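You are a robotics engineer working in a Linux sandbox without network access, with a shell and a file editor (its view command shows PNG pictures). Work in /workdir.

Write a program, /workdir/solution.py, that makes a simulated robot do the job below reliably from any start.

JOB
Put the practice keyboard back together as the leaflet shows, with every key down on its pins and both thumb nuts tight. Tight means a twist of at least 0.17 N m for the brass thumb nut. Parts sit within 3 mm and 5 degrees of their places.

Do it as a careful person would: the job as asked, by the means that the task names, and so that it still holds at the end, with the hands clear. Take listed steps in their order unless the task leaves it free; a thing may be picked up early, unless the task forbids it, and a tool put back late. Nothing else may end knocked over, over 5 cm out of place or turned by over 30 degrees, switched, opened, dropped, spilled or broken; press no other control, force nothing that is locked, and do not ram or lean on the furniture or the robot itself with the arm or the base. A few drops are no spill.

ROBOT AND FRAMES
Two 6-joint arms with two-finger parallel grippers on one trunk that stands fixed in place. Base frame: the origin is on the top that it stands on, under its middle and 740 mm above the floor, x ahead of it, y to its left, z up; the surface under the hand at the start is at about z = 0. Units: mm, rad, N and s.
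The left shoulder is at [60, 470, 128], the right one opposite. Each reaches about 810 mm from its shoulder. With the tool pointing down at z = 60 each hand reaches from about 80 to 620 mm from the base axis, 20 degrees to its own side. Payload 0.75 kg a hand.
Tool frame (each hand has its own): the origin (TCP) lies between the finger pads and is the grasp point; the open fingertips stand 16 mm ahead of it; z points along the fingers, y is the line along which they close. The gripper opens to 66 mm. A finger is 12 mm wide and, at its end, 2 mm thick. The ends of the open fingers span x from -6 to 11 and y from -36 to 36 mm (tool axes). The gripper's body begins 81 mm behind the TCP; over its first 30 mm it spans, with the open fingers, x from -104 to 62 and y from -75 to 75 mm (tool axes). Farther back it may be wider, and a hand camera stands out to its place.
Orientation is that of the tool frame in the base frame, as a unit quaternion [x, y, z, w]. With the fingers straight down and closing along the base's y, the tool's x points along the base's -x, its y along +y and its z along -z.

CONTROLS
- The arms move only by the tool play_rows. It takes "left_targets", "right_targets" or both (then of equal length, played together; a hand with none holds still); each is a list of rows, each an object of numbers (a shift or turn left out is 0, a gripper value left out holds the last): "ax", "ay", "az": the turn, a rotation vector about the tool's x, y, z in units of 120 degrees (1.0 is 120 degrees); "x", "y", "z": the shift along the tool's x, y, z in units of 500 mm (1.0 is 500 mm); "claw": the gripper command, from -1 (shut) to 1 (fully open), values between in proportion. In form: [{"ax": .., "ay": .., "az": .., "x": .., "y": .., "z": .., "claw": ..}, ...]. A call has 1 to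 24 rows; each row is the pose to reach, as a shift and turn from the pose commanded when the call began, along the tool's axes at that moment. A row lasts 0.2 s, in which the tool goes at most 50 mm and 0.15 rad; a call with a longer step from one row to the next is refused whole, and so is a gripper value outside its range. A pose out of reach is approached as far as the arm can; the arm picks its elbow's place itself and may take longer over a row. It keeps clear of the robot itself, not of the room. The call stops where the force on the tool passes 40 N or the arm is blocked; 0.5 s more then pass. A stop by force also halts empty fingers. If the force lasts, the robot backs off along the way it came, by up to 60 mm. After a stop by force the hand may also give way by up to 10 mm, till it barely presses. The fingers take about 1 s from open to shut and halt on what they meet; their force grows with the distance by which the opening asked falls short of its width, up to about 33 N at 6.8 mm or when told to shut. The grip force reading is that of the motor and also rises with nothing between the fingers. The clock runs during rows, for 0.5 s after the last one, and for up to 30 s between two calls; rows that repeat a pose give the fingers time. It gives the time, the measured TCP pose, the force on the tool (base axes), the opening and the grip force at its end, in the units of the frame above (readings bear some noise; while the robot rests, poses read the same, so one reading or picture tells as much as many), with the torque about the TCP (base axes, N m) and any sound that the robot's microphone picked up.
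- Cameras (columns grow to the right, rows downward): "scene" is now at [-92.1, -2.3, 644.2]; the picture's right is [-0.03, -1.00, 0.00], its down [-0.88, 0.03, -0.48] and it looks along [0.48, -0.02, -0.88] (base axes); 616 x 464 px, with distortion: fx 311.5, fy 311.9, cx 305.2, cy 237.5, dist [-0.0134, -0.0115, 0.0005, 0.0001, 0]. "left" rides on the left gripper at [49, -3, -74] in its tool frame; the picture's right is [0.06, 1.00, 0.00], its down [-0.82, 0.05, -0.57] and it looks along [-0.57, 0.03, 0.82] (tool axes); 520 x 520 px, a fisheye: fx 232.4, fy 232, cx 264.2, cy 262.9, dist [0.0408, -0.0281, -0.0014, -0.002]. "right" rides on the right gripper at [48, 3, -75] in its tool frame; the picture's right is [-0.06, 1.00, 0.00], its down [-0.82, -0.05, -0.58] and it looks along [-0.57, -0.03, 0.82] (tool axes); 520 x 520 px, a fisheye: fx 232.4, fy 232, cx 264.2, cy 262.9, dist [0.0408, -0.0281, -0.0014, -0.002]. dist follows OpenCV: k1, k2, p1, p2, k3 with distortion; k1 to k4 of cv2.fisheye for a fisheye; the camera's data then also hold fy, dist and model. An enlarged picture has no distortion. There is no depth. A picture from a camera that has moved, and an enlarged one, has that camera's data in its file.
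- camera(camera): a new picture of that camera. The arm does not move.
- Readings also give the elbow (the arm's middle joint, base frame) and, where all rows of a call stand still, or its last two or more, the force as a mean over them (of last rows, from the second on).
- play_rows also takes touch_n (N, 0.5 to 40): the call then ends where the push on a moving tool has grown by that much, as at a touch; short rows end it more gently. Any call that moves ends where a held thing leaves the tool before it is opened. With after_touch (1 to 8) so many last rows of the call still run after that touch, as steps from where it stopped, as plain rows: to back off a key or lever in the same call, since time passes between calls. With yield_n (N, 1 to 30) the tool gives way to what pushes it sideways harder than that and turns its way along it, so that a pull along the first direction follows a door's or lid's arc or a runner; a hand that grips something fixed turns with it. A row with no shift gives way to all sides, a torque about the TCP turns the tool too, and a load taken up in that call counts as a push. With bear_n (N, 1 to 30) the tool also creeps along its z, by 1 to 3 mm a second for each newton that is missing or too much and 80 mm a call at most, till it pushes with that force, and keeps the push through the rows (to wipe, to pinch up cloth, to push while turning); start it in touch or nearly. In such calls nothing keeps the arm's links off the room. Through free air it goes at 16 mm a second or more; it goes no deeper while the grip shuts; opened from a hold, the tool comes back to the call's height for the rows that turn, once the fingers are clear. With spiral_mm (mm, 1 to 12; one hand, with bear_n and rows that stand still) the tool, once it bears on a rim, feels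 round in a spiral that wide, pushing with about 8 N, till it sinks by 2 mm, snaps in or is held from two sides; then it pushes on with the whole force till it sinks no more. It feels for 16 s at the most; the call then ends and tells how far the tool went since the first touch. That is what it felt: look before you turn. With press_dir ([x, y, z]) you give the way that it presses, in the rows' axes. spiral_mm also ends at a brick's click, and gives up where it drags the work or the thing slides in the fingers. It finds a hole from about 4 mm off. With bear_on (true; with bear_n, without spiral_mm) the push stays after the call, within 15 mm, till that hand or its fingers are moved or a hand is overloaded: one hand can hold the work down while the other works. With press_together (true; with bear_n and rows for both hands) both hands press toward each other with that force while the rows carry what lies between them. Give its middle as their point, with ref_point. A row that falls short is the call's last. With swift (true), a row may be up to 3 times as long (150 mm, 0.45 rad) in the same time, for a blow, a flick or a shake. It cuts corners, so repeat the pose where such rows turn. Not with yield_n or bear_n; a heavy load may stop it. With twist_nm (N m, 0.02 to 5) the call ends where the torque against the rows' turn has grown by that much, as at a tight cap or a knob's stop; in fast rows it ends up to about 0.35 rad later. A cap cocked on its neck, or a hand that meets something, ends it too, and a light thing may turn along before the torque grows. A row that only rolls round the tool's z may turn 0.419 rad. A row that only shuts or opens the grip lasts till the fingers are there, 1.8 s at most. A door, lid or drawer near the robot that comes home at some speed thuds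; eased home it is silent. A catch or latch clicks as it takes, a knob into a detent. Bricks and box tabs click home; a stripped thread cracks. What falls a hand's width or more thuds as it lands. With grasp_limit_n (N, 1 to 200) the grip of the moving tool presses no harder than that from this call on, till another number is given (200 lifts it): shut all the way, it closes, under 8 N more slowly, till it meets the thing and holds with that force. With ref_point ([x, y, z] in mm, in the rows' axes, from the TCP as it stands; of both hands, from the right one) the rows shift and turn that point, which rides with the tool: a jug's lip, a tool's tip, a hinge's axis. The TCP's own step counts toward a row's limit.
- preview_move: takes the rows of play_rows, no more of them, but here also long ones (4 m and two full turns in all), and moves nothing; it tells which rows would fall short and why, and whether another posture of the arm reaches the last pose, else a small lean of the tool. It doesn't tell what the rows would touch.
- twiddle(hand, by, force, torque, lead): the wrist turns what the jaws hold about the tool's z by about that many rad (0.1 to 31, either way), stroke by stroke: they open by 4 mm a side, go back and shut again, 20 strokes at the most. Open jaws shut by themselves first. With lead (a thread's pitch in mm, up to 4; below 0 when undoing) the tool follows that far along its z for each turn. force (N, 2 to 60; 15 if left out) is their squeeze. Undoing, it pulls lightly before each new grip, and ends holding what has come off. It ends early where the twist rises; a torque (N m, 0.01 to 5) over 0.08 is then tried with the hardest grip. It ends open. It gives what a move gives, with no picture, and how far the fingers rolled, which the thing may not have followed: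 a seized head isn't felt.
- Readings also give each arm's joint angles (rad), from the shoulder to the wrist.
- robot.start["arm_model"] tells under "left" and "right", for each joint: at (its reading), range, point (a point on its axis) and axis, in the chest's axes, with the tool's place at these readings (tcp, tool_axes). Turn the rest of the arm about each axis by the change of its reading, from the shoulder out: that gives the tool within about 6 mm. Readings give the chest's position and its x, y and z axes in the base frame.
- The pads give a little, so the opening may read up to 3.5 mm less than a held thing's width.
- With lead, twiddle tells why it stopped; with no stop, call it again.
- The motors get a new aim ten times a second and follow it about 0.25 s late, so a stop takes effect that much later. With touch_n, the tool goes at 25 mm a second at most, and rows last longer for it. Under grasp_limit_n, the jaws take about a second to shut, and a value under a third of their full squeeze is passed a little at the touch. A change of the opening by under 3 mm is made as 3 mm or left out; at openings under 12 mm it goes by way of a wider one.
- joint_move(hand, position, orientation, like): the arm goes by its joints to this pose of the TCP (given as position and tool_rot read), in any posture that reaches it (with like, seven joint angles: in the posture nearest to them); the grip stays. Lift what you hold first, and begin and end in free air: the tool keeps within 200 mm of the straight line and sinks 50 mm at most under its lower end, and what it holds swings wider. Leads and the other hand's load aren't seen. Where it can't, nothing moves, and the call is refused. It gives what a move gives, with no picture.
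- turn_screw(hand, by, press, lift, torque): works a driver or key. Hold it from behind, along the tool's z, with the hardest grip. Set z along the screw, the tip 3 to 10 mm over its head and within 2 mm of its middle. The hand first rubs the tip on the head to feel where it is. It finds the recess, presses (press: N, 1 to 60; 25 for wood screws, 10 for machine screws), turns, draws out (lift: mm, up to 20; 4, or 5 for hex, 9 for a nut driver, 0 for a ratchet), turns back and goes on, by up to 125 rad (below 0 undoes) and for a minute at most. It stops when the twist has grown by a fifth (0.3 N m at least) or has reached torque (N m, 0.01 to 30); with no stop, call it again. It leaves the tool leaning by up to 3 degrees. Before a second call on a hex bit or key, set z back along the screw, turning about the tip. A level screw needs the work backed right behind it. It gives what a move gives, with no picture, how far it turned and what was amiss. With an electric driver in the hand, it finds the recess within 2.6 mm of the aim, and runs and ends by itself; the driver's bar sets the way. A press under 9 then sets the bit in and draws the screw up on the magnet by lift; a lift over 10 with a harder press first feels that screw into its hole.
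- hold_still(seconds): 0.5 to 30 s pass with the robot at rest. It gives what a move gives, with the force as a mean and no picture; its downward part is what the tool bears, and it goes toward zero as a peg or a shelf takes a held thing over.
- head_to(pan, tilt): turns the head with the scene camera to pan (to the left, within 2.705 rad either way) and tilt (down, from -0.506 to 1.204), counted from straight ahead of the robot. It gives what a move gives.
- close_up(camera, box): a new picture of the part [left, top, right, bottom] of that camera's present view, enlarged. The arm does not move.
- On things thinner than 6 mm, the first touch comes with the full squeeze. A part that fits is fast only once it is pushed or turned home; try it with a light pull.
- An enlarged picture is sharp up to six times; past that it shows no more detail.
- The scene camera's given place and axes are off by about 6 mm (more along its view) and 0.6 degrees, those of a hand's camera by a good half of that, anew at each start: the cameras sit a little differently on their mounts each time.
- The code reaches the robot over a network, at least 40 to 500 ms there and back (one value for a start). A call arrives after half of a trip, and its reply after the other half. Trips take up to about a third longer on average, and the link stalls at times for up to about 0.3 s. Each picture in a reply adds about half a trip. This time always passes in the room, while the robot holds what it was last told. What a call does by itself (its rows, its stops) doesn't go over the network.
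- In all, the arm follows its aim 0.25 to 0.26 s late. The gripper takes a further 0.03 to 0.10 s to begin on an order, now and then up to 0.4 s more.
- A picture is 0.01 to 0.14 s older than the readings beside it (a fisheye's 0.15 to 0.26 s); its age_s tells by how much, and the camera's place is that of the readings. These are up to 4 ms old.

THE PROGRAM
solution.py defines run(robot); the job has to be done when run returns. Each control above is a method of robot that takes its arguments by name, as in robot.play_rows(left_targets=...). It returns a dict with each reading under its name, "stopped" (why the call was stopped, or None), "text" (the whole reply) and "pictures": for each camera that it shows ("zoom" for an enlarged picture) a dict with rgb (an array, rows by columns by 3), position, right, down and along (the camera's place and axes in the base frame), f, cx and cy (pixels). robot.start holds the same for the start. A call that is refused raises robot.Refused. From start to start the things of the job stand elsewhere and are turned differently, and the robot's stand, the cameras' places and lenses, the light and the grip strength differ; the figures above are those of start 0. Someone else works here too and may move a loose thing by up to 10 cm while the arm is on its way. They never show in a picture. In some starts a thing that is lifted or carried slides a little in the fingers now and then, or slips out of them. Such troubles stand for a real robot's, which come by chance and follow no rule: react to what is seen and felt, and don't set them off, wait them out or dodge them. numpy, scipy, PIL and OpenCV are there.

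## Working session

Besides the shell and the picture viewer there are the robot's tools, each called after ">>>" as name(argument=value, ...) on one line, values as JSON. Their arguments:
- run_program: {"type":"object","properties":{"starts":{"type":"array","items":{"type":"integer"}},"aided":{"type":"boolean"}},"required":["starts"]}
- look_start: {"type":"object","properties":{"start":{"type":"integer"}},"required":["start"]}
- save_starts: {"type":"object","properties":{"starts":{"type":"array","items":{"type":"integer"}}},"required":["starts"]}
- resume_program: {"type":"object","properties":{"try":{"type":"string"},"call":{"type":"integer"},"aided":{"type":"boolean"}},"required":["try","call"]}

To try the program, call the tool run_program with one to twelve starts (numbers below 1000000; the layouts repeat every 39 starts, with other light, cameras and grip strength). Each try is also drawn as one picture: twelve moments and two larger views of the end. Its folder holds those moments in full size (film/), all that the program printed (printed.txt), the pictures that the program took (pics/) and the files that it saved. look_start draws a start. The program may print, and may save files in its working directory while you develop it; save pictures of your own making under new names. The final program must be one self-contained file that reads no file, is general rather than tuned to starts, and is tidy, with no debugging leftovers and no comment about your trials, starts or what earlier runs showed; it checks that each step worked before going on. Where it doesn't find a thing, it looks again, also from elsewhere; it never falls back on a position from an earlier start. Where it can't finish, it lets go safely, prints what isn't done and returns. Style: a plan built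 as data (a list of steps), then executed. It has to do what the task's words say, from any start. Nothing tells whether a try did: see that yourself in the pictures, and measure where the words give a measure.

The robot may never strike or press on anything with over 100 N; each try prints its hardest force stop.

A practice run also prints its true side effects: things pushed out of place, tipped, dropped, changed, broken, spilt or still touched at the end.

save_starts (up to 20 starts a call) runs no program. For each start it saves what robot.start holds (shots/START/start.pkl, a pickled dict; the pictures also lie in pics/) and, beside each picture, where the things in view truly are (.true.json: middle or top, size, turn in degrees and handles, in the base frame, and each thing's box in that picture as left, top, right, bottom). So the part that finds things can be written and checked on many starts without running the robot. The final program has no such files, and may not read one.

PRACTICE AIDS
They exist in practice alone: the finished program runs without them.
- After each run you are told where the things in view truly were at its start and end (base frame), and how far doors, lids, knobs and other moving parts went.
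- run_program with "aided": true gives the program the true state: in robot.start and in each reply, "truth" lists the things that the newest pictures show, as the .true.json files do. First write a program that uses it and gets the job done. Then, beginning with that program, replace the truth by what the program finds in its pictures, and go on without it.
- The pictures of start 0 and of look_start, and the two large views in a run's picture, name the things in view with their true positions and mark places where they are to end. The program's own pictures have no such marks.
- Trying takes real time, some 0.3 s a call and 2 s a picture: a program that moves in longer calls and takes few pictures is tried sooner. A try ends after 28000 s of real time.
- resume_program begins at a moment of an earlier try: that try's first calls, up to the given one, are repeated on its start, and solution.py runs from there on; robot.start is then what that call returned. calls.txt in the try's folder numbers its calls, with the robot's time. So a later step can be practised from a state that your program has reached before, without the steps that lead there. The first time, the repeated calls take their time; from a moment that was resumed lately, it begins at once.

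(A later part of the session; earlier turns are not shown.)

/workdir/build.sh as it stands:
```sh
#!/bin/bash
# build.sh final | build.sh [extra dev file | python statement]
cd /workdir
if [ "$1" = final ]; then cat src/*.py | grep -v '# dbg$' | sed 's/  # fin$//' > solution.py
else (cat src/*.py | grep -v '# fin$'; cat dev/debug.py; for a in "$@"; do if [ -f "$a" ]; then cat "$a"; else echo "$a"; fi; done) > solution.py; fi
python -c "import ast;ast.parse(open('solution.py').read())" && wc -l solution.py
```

```bash
cd /workdir; ./build.sh final; grep -n "truth\|open(\|pickle\|dbg\|log(" solution.py | head; head -40 solution.py; tail -150 solution.py
```

```text
2379 solution.py
115:        self.log = np.log(cv2.GaussianBlur(self.rgb.astype(np.float32), (0, 0), 0.7) + 14)
349:    return depth, body, solid, np.log(colour + 14)
542:DARK, DIM = np.log(70), np.log(155)
854:    return (np.log(np.array([PAINT[name] for name in names]) * np.reshape(light, (-1, 1)) + 14) @ TONES).astype(np.float32)
893:            self.plain = likeness(self.tones, (np.log(around + 14.0) @ TONES).astype(np.float32), 0.8)
"""Reassembles the practice keyboard in the order of its leaflet.

Every part and the key frame are known as small solid models.  Their poses are
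measured by fitting the models' edges to the pictures of the head and hand
cameras; the soft arms are steered by those measurements.
"""
from collections import namedtuple
from functools import cache, partial
from itertools import product
from operator import itemgetter

import cv2
import numpy as np
from scipy.linalg import block_diag, eigvalsh
from scipy.optimize import least_squares, linprog
from scipy.spatial.transform import Rotation

# ---------------------------------------------------------------- geometry

X, Y, Z = np.eye(3)
first = itemgetter(0)


def turn(axis, degrees=None):
    """Rotation matrix about an axis by degrees, or of a rotation vector in rad."""
    vector = np.asarray(axis, float)
    if degrees is not None:
        vector = unit(vector) * np.radians(degrees)
    return cv2.Rodrigues(vector.reshape(3, 1).copy())[0]


def turn_vector(R):
    return Rotation.from_matrix(R).as_rotvec()


def unit(v):
    v = np.asarray(v, float)
    return v / np.maximum(np.linalg.norm(v, axis=-1, keepdims=True), 1e-12)


            T = self.arm.pointing(head, TIP[2] - 2, tilt, self.arm.chain.sign * STROKE)
            if self.arm.room(T) > 0.3:
                return T
        raise Trouble(f'the {self.place.name} is out of reach')

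    def look(self):
        view = self.bench.look(self.arm)
        self.bench.sight_frame(view, without=self.nut)
        if self.bench.sight([view] + self.bench.glance(self.nut), self.nut, spread((0.7, 0.7, 1.5), 0.5)) < 0.3:
            raise Trouble(f'the {self.place.name} is not made out on its stud')
        self.nut.at = shifted(self.place.pose, (self.height - THREAD) * Z)

    def come_down(self):
        self.bench.travel(self.arm, self.tool(45))
        self.arm.grip(NUT_WIDTH + 14)
        self.arm.glide(self.tool(30))
        self.look()
        self.arm.glide(self.tool(18))
        self.arm.glide(self.tool(9))

    def grip(self, squash):
        """Takes the nut, with the fingers at its head and the hand on its axis; they shut by squash mm more than it allows."""
        for attempt in range(4):
            off = apply(inv(self.arm.pose()), self.tool()[:3, 3])
            if np.all(np.abs(off) < np.array([1.2, 2.0, 2.5]) * (2 if attempt == 3 else 1)):
                break
            if attempt == 3 or np.linalg.norm(off[:2]) > 7:
                raise Trouble(f"the hand doesn't get to the {self.place.name}")
            if off[2] < 4:
                self.arm.glide(self.tool(5))
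            self.arm.glide(self.tool())
        self.arm.grip(NUT_WIDTH - squash)
        self.check_grip()
        self.arm.bear_down(3 if self.height > THREAD - 1.2 else 0)

    def check_grip(self):
        if self.arm.squeeze < 3 or self.arm.gap < NUT_WIDTH - 4.5:
            raise Trouble(f'the fingers lost the {self.place.name}')

    def release(self):
        self.arm.bear_down(0)
        self.arm.grip(NUT_WIDTH + 11)

    def pull_up(self):
        """Turns on in small steps with the hardest grip, as long as the nut resists; tells whether it got tight."""
        self.arm.grip(0)
        twists, friction = [0.0], np.median(self.idle_twists)
        while self.arm.rolled < STROKE + 0.05 and len(twists) < 20:
            self.arm.roll(0.02, 0.03)
            self.check_grip()
            twists.append(self.arm.twist - friction)
            if sum(twists[-3:]) / 3 > self.wanted:
                return True
            if len(twists) > 4 and np.mean(twists[-2:]) < 0.08:
                break
        if max(twists) > ENOUGH_TWIST:
            self.wanted = max(self.wanted - 0.02, ENOUGH_TWIST)
        return False

    def stroke(self, careful):
        """One stroke, slow, firm and shorter if the nut may come to sit; tells whether it got tight."""
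        self.grip(6 if careful else 3.5)
        stopped = self.arm.roll(STROKE - 0.35 * careful - self.arm.rolled, 0.12 if careful else 0.4, twist_nm=0.12)
        self.check_grip()
        if stopped:
            self.arm.other.bear_down(HOLD_DOWN)
        return (stopped or self.arm.twist > 0.19) and self.pull_up()

    def run_down(self):
        """Strokes till the nut is tight; one that binds while still high is backed off."""
        least = self.height
        for _ in range(16):
            tight = self.stroke(careful=least < 2.4)
            run = LEAD * (self.arm.rolled + STROKE) / (2 * np.pi)
            if tight and self.height - run > 2.5:
                self.arm.roll(-STROKE - self.arm.rolled, 0.2)
                tight, run = False, 0.0
            self.release()
            self.nut.at = shifted(self.nut.at, -min(run, self.height) * Z)
            if tight:
                return
            self.arm.roll(-STROKE - self.arm.rolled, 0.4)
            self.idle_twists.append(-self.arm.twist)
            self.look()
            least = min(least - run, self.height)
        raise Trouble(f"the {self.place.name} doesn't get tight")


def tighten(bench, place):
    work = Screwing(bench, place)
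    helper = work.arm.other
    hold_frame(bench, helper)
    work.come_down()
    work.run_down()
    work.arm.grip(OPEN)
    work.arm.glide(shifted(backed(work.arm.pose(), 25), 8 * unit(work.arm.chain.shoulder - work.nut.middle)))
    helper.glide(shifted(helper.pose(), 35 * Z))
    helper.grip(OPEN)
    work.look()
    if work.height > 2:
        raise Trouble(f'the {place.name} is not down on the rail')


# ----------------------------------------------------------------- the plan

Step = namedtuple('Step', 'what action arguments')

PLAN = [Step('finding the frame and the parts', survey, ()),
        *(Step(f'calibrating the {side} arm', calibrate, (side,)) for side in ('left', 'right')),
        Step('looking for parts that were not seen', look_for, ()),
        *(Step(f'seating the {place.name}', fit_part, (place,)) for place in PLACES),
        *(Step(f'tightening the {place.name}', tighten, (place,)) for place in NUT_PLACES)]
ATTEMPTS = 10


def worked(what, action, *arguments):
    """Runs an action, and tells whether it went well; if not, it prints why."""
    try:
        action(*arguments)
    except Exception as trouble:
        print(f'{what}: {trouble}')
        return False
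    return True


def carry_out(bench, step):
    for attempt in range(ATTEMPTS):
        if worked(step.what, step.action, bench, *step.arguments):
            return True
        worked('looking again', recover, bench, attempt % 2 == 1)
    return False


def clear_hands(bench):
    for part in bench.parts:
        if part.holder:
            set_down(bench, part)
    for arm in bench.arms:
        bench.park(arm)


def run(robot):
    bench = Bench(robot)
    for index, step in enumerate(PLAN):
        if not carry_out(bench, step):
            print('Not done:', '; '.join(left.what for left in PLAN[index:]))
            break
    else:
        print('The keyboard is together and both thumb nuts are tight.')
    any(worked('clearing the hands', clear_hands, bench) for _ in range(3))
```

>>> run_program(starts=[317,333,335,339,345,346,349,352,353,375])

```text
start 317: the program ran to its end; ended at 1947 s after 1029 calls; force stops 0; side effects: none; picture: runs/037_start317/film.png
truly, at the start (base frame, mm): red-dot piano key middle [431.0, 242.0, 22.0], turned 180.0 degrees; orange-dot piano key middle [485.0, -282.0, 22.0], turned 0.0 degrees; yellow-dot piano key middle [327.0, -282.0, 22.0], turned 0.0 degrees; green-dot piano key middle [480.0, 242.0, 22.0], turned 180.0 degrees; teal-dot piano key middle [336.0, 242.0, 22.0], turned -180.0 degrees; blue-dot piano key middle [379.0, -282.0, 22.0], turned 0.0 degrees; purple-dot piano key middle [392.0, 242.0, 22.0], turned -180.0 degrees; pink-dot piano key middle [433.0, -282.0, 22.0], turned 0.0 degrees; black piano key middle [290.0, 217.0, 24.0], turned -180.0 degrees; black piano key middle [247.0, 217.0, 24.0], turned 180.0 degrees; black piano key middle [118.0, 202.0, 21.0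], turned 103.0 degrees; black piano key middle [282.0, -257.0, 24.0], turned 0.0 degrees; black piano key middle [177.0, -249.0, 24.0], turned 15.0 degrees; cheek block middle [425.0, 388.0, 25.0], turned -90.0 degrees; cheek block middle [425.0, -428.0, 25.0], turned -90.0 degrees; front slat middle [185.0, -20.0, 21.0], turned -90.0 degrees
truly, at the end (base frame, mm): red-dot piano key middle [384.0, 62.0, 54.0], turned -90.0 degrees; orange-dot piano key middle [385.0, 39.0, 54.0], turned -90.0 degrees; yellow-dot piano key middle [385.0, 15.0, 54.0], turned -90.0 degrees; green-dot piano key middle [386.0, -8.0, 54.0], turned -90.0 degrees; teal-dot piano key middle [386.0, -32.0, 54.0], turned -90.0 degrees; blue-dot piano key middle [385.0, -54.0, 54.0], turned -90.0 degrees; purple-dot piano key middle [385.0, -78.0, 54.0], turned -90.0 degrees; pink-dot piano key middle [385.0, -102.0, 54.0], turned -90.0 degrees; black piano key middle [410.0, -70.0, 56.0], turned -90.0 degrees; black piano key middle [410.0, 54.0, 56.0], turned -90.0 degrees; black piano key middle [409.0, 26.0, 56.0], turned -90.0 degrees; black piano key middle [410.0, -16.0, 56.0], turned -90.0 degrees; black piano key middle [410.0, -43.0, 56.0], turned -90.0 degrees; cheek block middle [335.0, 88.0, 45.0], turned -90.0 degrees; cheek block middle [335.0, -127.0, 45.0], turned -90.0 degrees; front slat middle [267.0, -20.0, 41.0], turned -90.0 degrees
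seating the white key G: the left arm was stopped: stopped in row 8 (left hand): the held thing left the tool; the commanded pose is now the measured one
The keyboard is together and both thumb nuts are tight.

start 333: the program ran to its end; ended at 1985 s after 1113 calls; force stops 0; side effects: none; picture: runs/037_start333/film.png
truly, at the start (base frame, mm): red-dot piano key middle [431.0, 242.0, 22.0], turned 180.0 degrees; orange-dot piano key middle [485.0, -282.0, 22.0], turned 0.0 degrees; yellow-dot piano key middle [327.0, -282.0, 22.0], turned 0.0 degrees; green-dot piano key middle [480.0, 242.0, 22.0], turned 180.0 degrees; teal-dot piano key middle [336.0, 242.0, 22.0], turned 180.0 degrees; blue-dot piano key middle [379.0, -282.0, 22.0], turned 0.0 degrees; purple-dot piano key middle [392.0, 242.0, 22.0], turned 180.0 degrees; pink-dot piano key middle [433.0, -282.0, 22.0], turned 0.0 degrees; black piano key middle [290.0, 217.0, 24.0], turned 180.0 degrees; black piano key middle [247.0, 217.0, 24.0], turned 180.0 degrees; black piano key middle [164.0, 248.0, 23.0], turned 140.0 degrees; black piano key middle [282.0, -257.0, 24.0], turned 0.0 degrees; black piano key middle [180.0, -290.0, 24.0], turned 11.0 degrees; cheek block middle [425.0, 388.0, 25.0], turned -90.0 degrees; cheek block middle [425.0, -428.0, 25.0], turned -90.0 degrees; front slat middle [90.0, -40.0, 13.0], turned 93.0 degrees
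truly, at the end (base frame, mm): red-dot piano key middle [383.0, 62.0, 54.0], turned -90.0 degrees; orange-dot piano key middle [384.0, 37.0, 54.0], turned -91.0 degrees; yellow-dot piano key middle [383.0, 14.0, 54.0], turned -90.0 degrees; green-dot piano key middle [382.0, -9.0, 54.0], turned -91.0 degrees; teal-dot piano key middle [384.0, -32.0, 54.0], turned -91.0 degrees; blue-dot piano key middle [384.0, -56.0, 54.0], turned -90.0 degrees; purple-dot piano key middle [384.0, -79.0, 54.0], turned -90.0 degrees; pink-dot piano key middle [381.0, -103.0, 54.0], turned -91.0 degrees; black piano key middle [408.0, -71.0, 56.0], turned -90.0 degrees; black piano key middle [408.0, 52.0, 56.0], turned -90.0 degrees; black piano key middle [408.0, 23.0, 56.0], turned -91.0 degrees; black piano key middle [408.0, -18.0, 56.0], turned -91.0 degrees; black piano key middle [407.0, -45.0, 56.0], turned -90.0 degrees; cheek block middle [335.0, 87.0, 45.0], turned 89.0 degrees; cheek block middle [332.0, -128.0, 45.0], turned 89.0 degrees; front slat middle [265.0, -20.0, 41.0], turned 89.0 degrees
seating the white key F: the left arm was stopped: stopped in row 5 (left hand): the held thing left the tool; the commanded pose is now the measured one
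The keyboard is together and both thumb nuts are tight.

start 335: the program ran to its end; ended at 1745 s after 1047 calls; force stops 0; side effects: none; picture: runs/037_start335/film.png
truly, at the start (base frame, mm): red-dot piano key middle [431.0, 242.0, 22.0], turned 180.0 degrees; orange-dot piano key middle [485.0, -282.0, 22.0], turned 0.0 degrees; yellow-dot piano key middle [327.0, -282.0, 22.0], turned 0.0 degrees; green-dot piano key middle [480.0, 242.0, 22.0], turned 180.0 degrees; teal-dot piano key middle [336.0, 242.0, 22.0], turned 180.0 degrees; blue-dot piano key middle [379.0, -282.0, 22.0], turned 0.0 degrees; purple-dot piano key middle [392.0, 242.0, 22.0], turned 180.0 degrees; pink-dot piano key middle [433.0, -282.0, 22.0], turned 0.0 degrees; black piano key middle [290.0, 217.0, 24.0], turned 180.0 degrees; black piano key middle [247.0, 217.0, 24.0], turned 180.0 degrees; black piano key middle [154.0, 254.0, 22.0], turned 146.0 degrees; black piano key middle [282.0, -257.0, 24.0], turned 0.0 degrees; black piano key middle [237.0, -257.0, 24.0], turned 0.0 degrees; cheek block middle [483.0, 403.0, 25.0], turned 66.0 degrees; cheek block middle [425.0, -428.0, 25.0], turned -90.0 degrees; front slat middle [185.0, -20.0, 21.0], turned -90.0 degrees
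truly, at the end (base frame, mm): red-dot piano key middle [385.0, 62.0, 54.0], turned -90.0 degrees; orange-dot piano key middle [385.0, 38.0, 54.0], turned -90.0 degrees; yellow-dot piano key middle [385.0, 15.0, 54.0], turned -90.0 degrees; green-dot piano key middle [386.0, -8.0, 54.0], turned -90.0 degrees; teal-dot piano key middle [386.0, -32.0, 54.0], turned -90.0 degrees; blue-dot piano key middle [385.0, -56.0, 54.0], turned -90.0 degrees; purple-dot piano key middle [384.0, -79.0, 54.0], turned -90.0 degrees; pink-dot piano key middle [384.0, -102.0, 54.0], turned -90.0 degrees; black piano key middle [411.0, 24.0, 56.0], turned -90.0 degrees; black piano key middle [409.0, 53.0, 56.0], turned -90.0 degrees; black piano key middle [409.0, -70.0, 56.0], turned -91.0 degrees; black piano key middle [410.0, -17.0, 56.0], turned -90.0 degrees; black piano key middle [410.0, -43.0, 56.0], turned -90.0 degrees; cheek block middle [336.0, 87.0, 45.0], turned -90.0 degrees; cheek block middle [335.0, -127.0, 45.0], turned 90.0 degrees; front slat middle [267.0, -21.0, 41.0], turned 90.0 degrees
The keyboard is together and both thumb nuts are tight.

start 339: the program ran to its end; ended at 1881 s after 1054 calls; force stops 0; side effects: none; picture: runs/037_start339/film.png
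truly, at the start (base frame, mm): red-dot piano key middle [431.0, 242.0, 22.0], turned 180.0 degrees; orange-dot piano key middle [485.0, -282.0, 22.0], turned 0.0 degrees; yellow-dot piano key middle [327.0, -282.0, 22.0], turned 0.0 degrees; green-dot piano key middle [480.0, 242.0, 22.0], turned 180.0 degrees; teal-dot piano key middle [336.0, 242.0, 22.0], turned -180.0 degrees; blue-dot piano key middle [379.0, -282.0, 22.0], turned 0.0 degrees; purple-dot piano key middle [392.0, 242.0, 22.0], turned -180.0 degrees; pink-dot piano key middle [433.0, -282.0, 22.0], turned 0.0 degrees; black piano key middle [290.0, 217.0, 24.0], turned -180.0 degrees; black piano key middle [247.0, 217.0, 24.0], turned 180.0 degrees; black piano key middle [204.0, 217.0, 24.0], turned 180.0 degrees; black piano key middle [282.0, -257.0, 24.0], turned 0.0 degrees; black piano key middle [237.0, -257.0, 24.0], turned 0.0 degrees; cheek block middle [508.0, 422.0, 24.0], turned -72.0 degrees; cheek block middle [425.0, -428.0, 25.0], turned -90.0 degrees; front slat middle [185.0, -20.0, 21.0], turned -90.0 degrees
truly, at the end (base frame, mm): red-dot piano key middle [385.0, 62.0, 54.0], turned -90.0 degrees; orange-dot piano key middle [386.0, 39.0, 54.0], turned -90.0 degrees; yellow-dot piano key middle [385.0, 15.0, 54.0], turned -90.0 degrees; green-dot piano key middle [386.0, -7.0, 54.0], turned -90.0 degrees; teal-dot piano key middle [386.0, -32.0, 54.0], turned -91.0 degrees; blue-dot piano key middle [384.0, -56.0, 54.0], turned -90.0 degrees; purple-dot piano key middle [384.0, -78.0, 54.0], turned -90.0 degrees; pink-dot piano key middle [385.0, -102.0, 54.0], turned -91.0 degrees; black piano key middle [409.0, -71.0, 56.0], turned -91.0 degrees; black piano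 key middle [410.0, 53.0, 56.0], turned -90.0 degrees; black piano key middle [410.0, 24.0, 56.0], turned -91.0 degrees; black piano key middle [410.0, -17.0, 56.0], turned -90.0 degrees; black piano key middle [410.0, -43.0, 56.0], turned -91.0 degrees; cheek block middle [336.0, 88.0, 45.0], turned 90.0 degrees; cheek block middle [335.0, -126.0, 45.0], turned 90.0 degrees; front slat middle [267.0, -18.0, 41.0], turned 90.0 degrees
tightening the right thumb nut: the hand doesn't get to the right thumb nut
The keyboard is together and both thumb nuts are tight.

start 345: the program ran to its end; ended at 1682 s after 1023 calls; force stops 0; side effects: none; picture: runs/037_start345/film.png
truly, at the start (base frame, mm): red-dot piano key middle [431.0, 242.0, 22.0], turned 180.0 degrees; orange-dot piano key middle [485.0, -282.0, 22.0], turned 0.0 degrees; yellow-dot piano key middle [327.0, -282.0, 22.0], turned 0.0 degrees; green-dot piano key middle [480.0, 242.0, 22.0], turned 180.0 degrees; teal-dot piano key middle [336.0, 242.0, 22.0], turned 180.0 degrees; blue-dot piano key middle [379.0, -282.0, 22.0], turned 0.0 degrees; purple-dot piano key middle [392.0, 242.0, 22.0], turned 180.0 degrees; pink-dot piano key middle [433.0, -282.0, 22.0], turned 0.0 degrees; black piano key middle [290.0, 217.0, 24.0], turned 180.0 degrees; black piano key middle [247.0, 217.0, 24.0], turned 180.0 degrees; black piano key middle [143.0, 225.0, 22.0], turned 120.0 degrees; black piano key middle [282.0, -257.0, 24.0], turned 0.0 degrees; black piano key middle [237.0, -257.0, 24.0], turned 0.0 degrees; cheek block middle [521.0, 408.0, 24.0], turned 91.0 degrees; cheek block middle [531.0, -428.0, 23.0], turned 88.0 degrees; front slat middle [133.0, -208.0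, 17.0], turned -111.0 degrees
truly, at the end (base frame, mm): red-dot piano key middle [384.0, 60.0, 54.0], turned -91.0 degrees; orange-dot piano key middle [384.0, 37.0, 54.0], turned -91.0 degrees; yellow-dot piano key middle [384.0, 13.0, 54.0], turned -91.0 degrees; green-dot piano key middle [385.0, -11.0, 54.0], turned -91.0 degrees; teal-dot piano key middle [384.0, -34.0, 54.0], turned -91.0 degrees; blue-dot piano key middle [383.0, -57.0, 54.0], turned -91.0 degrees; purple-dot piano key middle [382.0, -80.0, 54.0], turned -91.0 degrees; pink-dot piano key middle [382.0, -104.0, 54.0], turned -91.0 degrees; black piano key middle [408.0, 50.0, 56.0], turned -91.0 degrees; black piano key middle [409.0, 22.0, 56.0], turned -91.0 degrees; black piano key middle [407.0, -72.0, 56.0], turned -91.0 degrees; black piano key middle [407.0, -46.0, 56.0], turned -91.0 degrees; black piano key middle [409.0, -19.0, 56.0], turned -90.0 degrees; cheek block middle [335.0, 86.0, 45.0], turned -91.0 degrees; cheek block middle [331.0, -129.0, 45.0], turned 89.0 degrees; front slat middle [265.0, -20.0, 41.0], turned -91.0 degrees
The keyboard is together and both thumb nuts are tight.

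start 346: the program ran to its end; ended at 1992 s after 1142 calls; force stops 0; side effects: none; picture: runs/037_start346/film.png
truly, at the start (base frame, mm): red-dot piano key middle [431.0, 242.0, 22.0], turned 180.0 degrees; orange-dot piano key middle [485.0, -282.0, 22.0], turned 0.0 degrees; yellow-dot piano key middle [327.0, -282.0, 22.0], turned 0.0 degrees; green-dot piano key middle [480.0, 242.0, 22.0], turned 180.0 degrees; teal-dot piano key middle [336.0, 242.0, 22.0], turned 180.0 degrees; blue-dot piano key middle [379.0, -282.0, 22.0], turned 0.0 degrees; purple-dot piano key middle [392.0, 242.0, 22.0], turned 180.0 degrees; pink-dot piano key middle [433.0, -282.0, 22.0], turned 0.0 degrees; black piano key middle [290.0, 217.0, 24.0], turned 180.0 degrees; black piano key middle [247.0, 217.0, 24.0], turned 180.0 degrees; black piano key middle [136.0, 251.0, 21.0], turned 145.0 degrees; black piano key middle [282.0, -257.0, 24.0], turned 0.0 degrees; black piano key middle [237.0, -257.0, 24.0], turned 0.0 degrees; cheek block middle [453.0, 432.0, 23.0], turned 39.0 degrees; cheek block middle [425.0, -428.0, 25.0], turned -90.0 degrees; front slat middle [185.0, -20.0, 21.0], turned -90.0 degrees
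truly, at the end (base frame, mm): red-dot piano key middle [384.0, 63.0, 54.0], turned -90.0 degrees; orange-dot piano key middle [384.0, 39.0, 54.0], turned -90.0 degrees; yellow-dot piano key middle [384.0, 15.0, 54.0], turned -90.0 degrees; green-dot piano key middle [386.0, -8.0, 54.0], turned -90.0 degrees; teal-dot piano key middle [386.0, -32.0, 54.0], turned -90.0 degrees; blue-dot piano key middle [384.0, -55.0, 54.0], turned -90.0 degrees; purple-dot piano key middle [384.0, -79.0, 54.0], turned -90.0 degrees; pink-dot piano key middle [384.0, -102.0, 54.0], turned -90.0 degrees; black piano key middle [409.0, 25.0, 56.0], turned -90.0 degrees; black piano key middle [409.0, 53.0, 56.0], turned -90.0 degrees; black piano key middle [408.0, -70.0, 56.0], turned -89.0 degrees; black piano key middle [409.0, -17.0, 56.0], turned -90.0 degrees; black piano key middle [410.0, -44.0, 56.0], turned -90.0 degrees; cheek block middle [334.0, 87.0, 45.0], turned -90.0 degrees; cheek block middle [335.0, -128.0, 45.0], turned 90.0 degrees; front slat middle [266.0, -20.0, 41.0], turned 90.0 degrees
seating the right cheek: the right arm was stopped: stopped in row 5 (right hand): the held thing left the tool; the commanded pose is now the measured one
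tightening the right thumb nut: the fingers lost the right thumb nut
The keyboard is together and both thumb nuts are tight.

start 349: the program ran to its end; ended at 2443 s after 1209 calls; force stops 0; side effects: none; picture: runs/037_start349/film.png
truly, at the start (base frame, mm): red-dot piano key middle [431.0, 242.0, 22.0], turned 180.0 degrees; orange-dot piano key middle [485.0, -282.0, 22.0], turned 0.0 degrees; yellow-dot piano key middle [327.0, -282.0, 22.0], turned 0.0 degrees; green-dot piano key middle [480.0, 242.0, 22.0], turned 180.0 degrees; teal-dot piano key middle [336.0, 242.0, 22.0], turned 180.0 degrees; blue-dot piano key middle [379.0, -282.0, 22.0], turned 0.0 degrees; purple-dot piano key middle [392.0, 242.0, 22.0], turned 180.0 degrees; pink-dot piano key middle [433.0, -282.0, 22.0], turned 0.0 degrees; black piano key middle [290.0, 217.0, 24.0], turned 180.0 degrees; black piano key middle [247.0, 217.0, 24.0], turned 180.0 degrees; black piano key middle [149.0, 187.0, 22.0], turned -36.0 degrees; black piano key middle [282.0, -257.0, 24.0], turned 0.0 degrees; black piano key middle [237.0, -257.0, 24.0], turned 0.0 degrees; cheek block middle [481.0, 430.0, 17.0], turned -90.0 degrees; cheek block middle [425.0, -428.0, 25.0], turned -90.0 degrees; front slat middle [177.0, -266.0, 21.0], turned -104.0 degrees
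truly, at the end (base frame, mm): red-dot piano key middle [385.0, 61.0, 54.0], turned -90.0 degrees; orange-dot piano key middle [386.0, 38.0, 54.0], turned -90.0 degrees; yellow-dot piano key middle [386.0, 14.0, 54.0], turned -90.0 degrees; green-dot piano key middle [386.0, -9.0, 54.0], turned -90.0 degrees; teal-dot piano key middle [386.0, -34.0, 54.0], turned -90.0 degrees; blue-dot piano key middle [385.0, -56.0, 54.0], turned -90.0 degrees; purple-dot piano key middle [384.0, -80.0, 54.0], turned -90.0 degrees; pink-dot piano key middle [384.0, -104.0, 54.0], turned -90.0 degrees; black piano key middle [410.0, 23.0, 56.0], turned -90.0 degrees; black piano key middle [409.0, 52.0, 56.0], turned -90.0 degrees; black piano key middle [410.0, -72.0, 56.0], turned -90.0 degrees; black piano key middle [410.0, -18.0, 56.0], turned -90.0 degrees; black piano key middle [410.0, -45.0, 56.0], turned -90.0 degrees; cheek block middle [335.0, 86.0, 45.0], turned 90.0 degrees; cheek block middle [335.0, -129.0, 45.0], turned -90.0 degrees; front slat middle [267.0, -22.0, 41.0], turned 90.0 degrees
seating the white key D: the right arm was stopped: stopped in row 5 (right hand): the held thing left the tool; the commanded pose is now the measured one
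seating the white key D: the white key D stuck on the way down
The keyboard is together and both thumb nuts are tight.

start 352: the program ran to its end; ended at 2072 s after 1110 calls; force stops 0; side effects: none; picture: runs/037_start352/film.png
truly, at the start (base frame, mm): red-dot piano key middle [431.0, 342.0, 22.0], turned 180.0 degrees; orange-dot piano key middle [485.0, -182.0, 22.0], turned 0.0 degrees; yellow-dot piano key middle [327.0, -182.0, 22.0], turned 0.0 degrees; green-dot piano key middle [480.0, 342.0, 22.0], turned 180.0 degrees; teal-dot piano key middle [336.0, 342.0, 22.0], turned -180.0 degrees; blue-dot piano key middle [379.0, -182.0, 22.0], turned 0.0 degrees; purple-dot piano key middle [392.0, 342.0, 22.0], turned -180.0 degrees; pink-dot piano key middle [433.0, -182.0, 22.0], turned 0.0 degrees; black piano key middle [290.0, 317.0, 24.0], turned -180.0 degrees; black piano key middle [247.0, 317.0, 24.0], turned 180.0 degrees; black piano key middle [204.0, 317.0, 24.0], turned 180.0 degrees; black piano key middle [282.0, -157.0, 24.0], turned 0.0 degrees; black piano key middle [237.0, -157.0, 24.0], turned 0.0 degrees; cheek block middle [516.0, 539.0, 11.0], turned -115.0 degrees; cheek block middle [425.0, -328.0, 25.0], turned -90.0 degrees; front slat middle [185.0, 80.0, 21.0], turned -90.0 degrees
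truly, at the end (base frame, mm): red-dot piano key middle [386.0, 162.0, 54.0], turned -89.0 degrees; orange-dot piano key middle [385.0, 138.0, 54.0], turned -90.0 degrees; yellow-dot piano key middle [386.0, 115.0, 54.0], turned -90.0 degrees; green-dot piano key middle [387.0, 91.0, 54.0], turned -91.0 degrees; teal-dot piano key middle [387.0, 68.0, 54.0], turned -90.0 degrees; blue-dot piano key middle [386.0, 44.0, 54.0], turned -90.0 degrees; purple-dot piano key middle [385.0, 21.0, 54.0], turned -90.0 degrees; pink-dot piano key middle [385.0, -2.0, 54.0], turned -90.0 degrees; black piano key middle [410.0, 124.0, 56.0], turned -90.0 degrees; black piano key middle [411.0, 83.0, 56.0], turned -90.0 degrees; black piano key middle [409.0, 153.0, 56.0], turned -90.0 degrees; black piano key middle [411.0, 30.0, 56.0], turned -90.0 degrees; black piano key middle [410.0, 56.0, 56.0], turned -90.0 degrees; cheek block middle [337.0, -28.0, 45.0], turned 90.0 degrees; cheek block middle [336.0, 187.0, 45.0], turned 90.0 degrees; front slat middle [267.0, 80.0, 41.0], turned 90.0 degrees
The keyboard is together and both thumb nuts are tight.

start 353: the program ran to its end; ended at 1966 s after 1100 calls; force stops 0; side effects: none; picture: runs/037_start353/film.png
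truly, at the start (base frame, mm): red-dot piano key middle [431.0, 242.0, 22.0], turned 180.0 degrees; orange-dot piano key middle [485.0, -282.0, 22.0], turned 0.0 degrees; yellow-dot piano key middle [327.0, -282.0, 22.0], turned 0.0 degrees; green-dot piano key middle [480.0, 242.0, 22.0], turned 180.0 degrees; teal-dot piano key middle [336.0, 242.0, 22.0], turned 180.0 degrees; blue-dot piano key middle [379.0, -282.0, 22.0], turned 0.0 degrees; purple-dot piano key middle [392.0, 242.0, 22.0], turned 180.0 degrees; pink-dot piano key middle [433.0, -282.0, 22.0], turned 0.0 degrees; black piano key middle [290.0, 217.0, 24.0], turned 180.0 degrees; black piano key middle [247.0, 217.0, 24.0], turned 180.0 degrees; black piano key middle [151.0, 219.0, 22.0], turned 32.0 degrees; black piano key middle [282.0, -257.0, 24.0], turned 0.0 degrees; black piano key middle [153.0, -251.0, 22.0], turned -134.0 degrees; cheek block middle [425.0, 388.0, 25.0], turned -90.0 degrees; cheek block middle [425.0, -428.0, 25.0], turned -90.0 degrees; front slat middle [126.0, -53.0, 4.0], turned 80.0 degrees
truly, at the end (base frame, mm): red-dot piano key middle [385.0, 63.0, 54.0], turned -89.0 degrees; orange-dot piano key middle [386.0, 40.0, 54.0], turned -90.0 degrees; yellow-dot piano key middle [385.0, 16.0, 54.0], turned -90.0 degrees; green-dot piano key middle [386.0, -8.0, 54.0], turned -90.0 degrees; teal-dot piano key middle [386.0, -31.0, 54.0], turned -90.0 degrees; blue-dot piano key middle [386.0, -55.0, 54.0], turned -90.0 degrees; purple-dot piano key middle [385.0, -78.0, 54.0], turned -90.0 degrees; pink-dot piano key middle [385.0, -102.0, 54.0], turned -90.0 degrees; black piano key middle [410.0, 25.0, 56.0], turned -90.0 degrees; black piano key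 middle [411.0, 54.0, 56.0], turned -90.0 degrees; black piano key middle [409.0, -70.0, 56.0], turned -90.0 degrees; black piano key middle [411.0, -16.0, 56.0], turned -90.0 degrees; black piano key middle [410.0, -43.0, 56.0], turned -90.0 degrees; cheek block middle [335.0, 88.0, 45.0], turned 90.0 degrees; cheek block middle [335.0, -126.0, 45.0], turned 90.0 degrees; front slat middle [267.0, -19.0, 41.0], turned -90.0 degrees
The keyboard is together and both thumb nuts are tight.

start 375: the program ran to its end; ended at 2326 s after 1118 calls; force stops 0; side effects: none; picture: runs/037_start375/film.png
truly, at the start (base frame, mm): red-dot piano key middle [431.0, 242.0, 22.0], turned 180.0 degrees; orange-dot piano key middle [485.0, -282.0, 22.0], turned 0.0 degrees; yellow-dot piano key middle [327.0, -282.0, 22.0], turned 0.0 degrees; green-dot piano key middle [480.0, 242.0, 22.0], turned 180.0 degrees; teal-dot piano key middle [336.0, 242.0, 22.0], turned 180.0 degrees; blue-dot piano key middle [379.0, -282.0, 22.0], turned 0.0 degrees; purple-dot piano key middle [392.0, 242.0, 22.0], turned 180.0 degrees; pink-dot piano key middle [433.0, -282.0, 22.0], turned 0.0 degrees; black piano key middle [290.0, 217.0, 24.0], turned 180.0 degrees; black piano key middle [247.0, 217.0, 24.0], turned 180.0 degrees; black piano key middle [142.0, 243.0, 22.0], turned 127.0 degrees; black piano key middle [282.0, -257.0, 24.0], turned 0.0 degrees; black piano key middle [237.0, -257.0, 24.0], turned 0.0 degrees; cheek block middle [463.0, 444.0, 11.0], turned 89.0 degrees; cheek block middle [497.0, -426.0, 25.0], turned 99.0 degrees; front slat middle [185.0, -20.0, 21.0], turned -90.0 degrees
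truly, at the end (base frame, mm): red-dot piano key middle [386.0, 62.0, 54.0], turned -90.0 degrees; orange-dot piano key middle [386.0, 39.0, 54.0], turned -90.0 degrees; yellow-dot piano key middle [385.0, 15.0, 54.0], turned -90.0 degrees; green-dot piano key middle [386.0, -8.0, 54.0], turned -90.0 degrees; teal-dot piano key middle [386.0, -32.0, 54.0], turned -90.0 degrees; blue-dot piano key middle [385.0, -56.0, 54.0], turned -90.0 degrees; purple-dot piano key middle [385.0, -79.0, 54.0], turned -91.0 degrees; pink-dot piano key middle [385.0, -102.0, 54.0], turned -90.0 degrees; black piano key middle [411.0, 24.0, 56.0], turned -90.0 degrees; black piano key middle [411.0, 53.0, 56.0], turned -90.0 degrees; black piano key middle [410.0, -70.0, 56.0], turned -90.0 degrees; black piano key middle [409.0, -17.0, 56.0], turned -90.0 degrees; black piano key middle [410.0, -44.0, 56.0], turned -90.0 degrees; cheek block middle [336.0, -127.0, 45.0], turned 90.0 degrees; cheek block middle [336.0, 88.0, 45.0], turned 90.0 degrees; front slat middle [267.0, -19.0, 41.0], turned 90.0 degrees
seating the red rail: the right arm was stopped: stopped in row 4 (right hand): the held thing left the tool; the commanded pose is now the measured one
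The keyboard is together and both thumb nuts are tight.
```

```bash
cd /workdir; ls runs/037_start317 runs/037_start317/film 2>/dev/null | head -40; for s in 317 333 335 339 345 346 349 352 353 375; do echo == $s; cat runs/037_start$s/printed.txt | head -20; done
```

```text
runs/037_start317:
calls.txt
film
film.png
pics
printed.txt
solution.py

runs/037_start317/film:
00_0s.png
01_76s.png
02_128s.png
03_208s.png
04_331s.png
05_502s.png
06_670s.png
07_920s.png
08_1135s.png
09_1400s.png
10_1636s.png
11_1947s.png
== 317
seating the white key G: the left arm was stopped: stopped in row 8 (left hand): the held thing left the tool; the commanded pose is now the measured one
The keyboard is together and both thumb nuts are tight.
== 333
seating the white key F: the left arm was stopped: stopped in row 5 (left hand): the held thing left the tool; the commanded pose is now the measured one
The keyboard is together and both thumb nuts are tight.
== 335
The keyboard is together and both thumb nuts are tight.
== 339
tightening the right thumb nut: the hand doesn't get to the right thumb nut
The keyboard is together and both thumb nuts are tight.
== 345
The keyboard is together and both thumb nuts are tight.
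== 346
seating the right cheek: the right arm was stopped: stopped in row 5 (right hand): the held thing left the tool; the commanded pose is now the measured one
tightening the right thumb nut: the fingers lost the right thumb nut
The keyboard is together and both thumb nuts are tight.
== 349
seating the white key D: the right arm was stopped: stopped in row 5 (right hand): the held thing left the tool; the commanded pose is now the measured one
seating the white key D: the white key D stuck on the way down
The keyboard is together and both thumb nuts are tight.
== 352
The keyboard is together and both thumb nuts are tight.
== 353
The keyboard is together and both thumb nuts are tight.
== 375
seating the red rail: the right arm was stopped: stopped in row 4 (right hand): the held thing left the tool; the commanded pose is now the measured one
The keyboard is together and both thumb nuts are tight.
```

View /workdir/runs/037_start317/film.png

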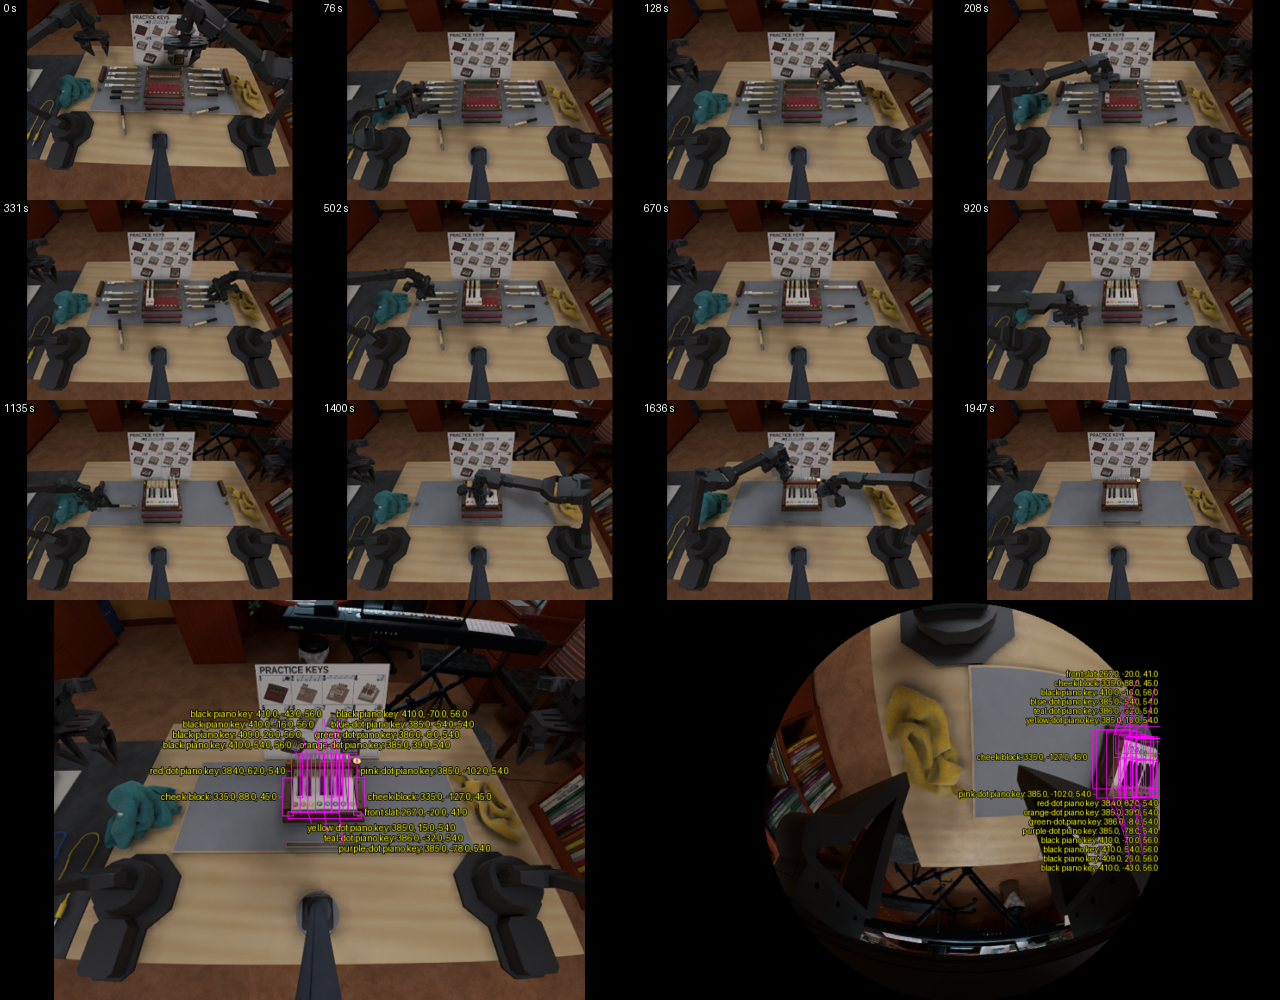

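```bash
cd /workdir; ls runs/037_start317/pics | tail -12; tail -30 runs/037_start317/calls.txt | cut -c1-260; grep -n "def roll" -A22 solution.py; grep -n "ENOUGH_TWIST\|wanted\|def twist\|self.twist" solution.py
```

```text
964_zoom.json
964_zoom.png
980_left.json
980_left.png
981_zoom.json
981_zoom.png
983_left.json
983_left.png
992_right.json
992_right.png
993_zoom.json
993_zoom.png
1000 1902.6 s play_rows
1001 1903.8 s play_rows
1002 1907.0 s play_rows
1003 1908.0 s play_rows
1004 1909.3 s play_rows
1005 1910.3 s play_rows
1006 1911.3 s play_rows
1007 1912.3 s play_rows
1008 1913.2 s play_rows
1009 1914.2 s play_rows
1010 1915.2 s play_rows
1011 1916.2 s play_rows
1012 1917.2 s play_rows
1013 1918.2 s play_rows
1014 1919.2 s play_rows
1015 1920.2 s play_rows
1016 1921.2 s play_rows
1017 1922.2 s play_rows
1018 1923.2 s play_rows
1019 1924.2 s play_rows
1020 1925.1 s play_rows
1021 1926.9 s play_rows
1022 1928.7 s play_rows
1023 1931.1 s play_rows
1024 1933.7 s play_rows
1025 1935.8 s play_rows
1026 1936.1 s camera
1027 1936.9 s close_up
1028 1941.7 s play_rows
1029 1946.9 s play_rows
1200:    def rolled(self):
1201-        """How far the tool is told to turn about its z, the way that tightens a nut."""
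1202-        return -self.chain.sign * self.aim[5]
1203-
1204-    @property
1205-    def twist(self):
1206-        return self.reply[self.side + '_wrist_torque'][2]
1207-
1208-    @property
1209-    def squeeze(self):
1210-        return self.reply[self.side + '_grasp_force']
1211-
1212:    def roll(self, by, step, **options):
1213-        """Turns the tool about its z in rows of up to this step; tells whether it was stopped on the way."""
1214-        count = int(abs(by) / step) + 1
1215-        for done in range(0, count, 24):
1216-            angles = by / count * np.arange(1, min(24, count - done) + 1)
1217-            if self._run([{'az': angle / np.radians(120)} for angle in angles.tolist()], **options):
1218-                return True
1219-            self.aim = self.aim - self.chain.sign * angles[-1] * np.eye(6)[5]
1220-        return False
1221-
1222-    def grip(self, gap):
1223-        """Opens the fingers to this gap, or shuts them with all their force."""
1224-        claw = float(np.clip(2 * gap / OPEN - 1, -1, 1))
1225-        self._run([{'claw': claw}] * 3)
1226-
1227-
1228-# ---------------------------------------------------------------- the bench
1229-
1230-TRAVEL_HEIGHT = 120.0
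1231-GAZES = (dict(pan=0, tilt=0.98), dict(pan=0.12, tilt=0.9), dict(pan=-0.12, tilt=1.05))
1232-MAT_AT, LEAFLET_AT = pose((-65, 0, 0)), pose((128, 0, 0))
1233-
1234-
846:def likeness(tones, wanted, slack=1.0):
848:    miss = np.square(tones - wanted)
849:    hue = 0.07 + 0.1 * np.hypot(wanted[..., 1], wanted[..., 2])
947:        wanted = np.where(up[..., None], paint_tones(paints), paint_tones(paints, SIDE_SHADE))
948:        like, old = likeness(self.tones[cells], wanted, np.where(up & (paints != 'brass'), 1.15, 1.9)), self.explained[cells]
1205:    def twist(self):
1428:        """The least clearance along a path, beyond what is wanted there; less is wanted close to its ends."""
2194:STROKE, LEAD, FULL_TWIST, ENOUGH_TWIST, HOLD_DOWN = 2.7, 1.0, 0.28, 0.22, 6.0
2220:        self.idle_twists, self.wanted = [0.06], FULL_TWIST
2281:            if sum(twists[-3:]) / 3 > self.wanted:
2285:        if max(twists) > ENOUGH_TWIST:
2286:            self.wanted = max(self.wanted - 0.02, ENOUGH_TWIST)
```

```bash
cd /workdir; cat > /tmp/endm.py <<'EOF'
import glob, os, sys, json
from PIL import Image, ImageDraw
runs = sys.argv[2:]
cells = []
for r in runs:
    d = f'runs/{r}/pics'
    fs = sorted(glob.glob(d + '/*.png'), key=lambda f: int(os.path.basename(f).split('_')[0]))
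    z = [f for f in fs if 'zoom' in f]
    cells.append((r, z[-1]))
W = 380
im = Image.new('RGB', (W * 4, W * ((len(cells) + 3) // 4)))
for i, (r, f) in enumerate(cells):
    p = Image.open(f).convert('RGB')
    print(r, f, p.size)
    p.thumbnail((W, W))
    im.paste(p, (W * (i % 4), W * (i // 4)))
    ImageDraw.Draw(im).text((W * (i % 4) + 3, W * (i // 4) + 3), r, fill=(255, 255, 0))
im.save(sys.argv[1])
EOF
python /tmp/endm.py pics/end037.png $(ls runs | grep ^037); ls runs/037_start317/pics | sort -n | tail -14
```

```text
037_start317 runs/037_start317/pics/1088_zoom.png (616, 462)
037_start333 runs/037_start333/pics/1173_zoom.png (616, 462)
037_start335 runs/037_start335/pics/1103_zoom.png (616, 462)
037_start339 runs/037_start339/pics/1112_zoom.png (616, 462)
037_start345 runs/037_start345/pics/1080_zoom.png (616, 462)
037_start346 runs/037_start346/pics/1200_zoom.png (616, 462)
037_start349 runs/037_start349/pics/1271_zoom.png (616, 462)
037_start352 runs/037_start352/pics/1171_zoom.png (616, 462)
037_start353 runs/037_start353/pics/1159_zoom.png (616, 462)
037_start375 runs/037_start375/pics/1178_zoom.png (616, 462)
1039_zoom.json
1039_zoom.png
1047_right.json
1047_right.png
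1048_zoom.json
1048_zoom.png
1058_right.json
1058_right.png
1059_zoom.json
1059_zoom.png
1087_right.json
1087_right.png
1088_zoom.json
1088_zoom.png
```

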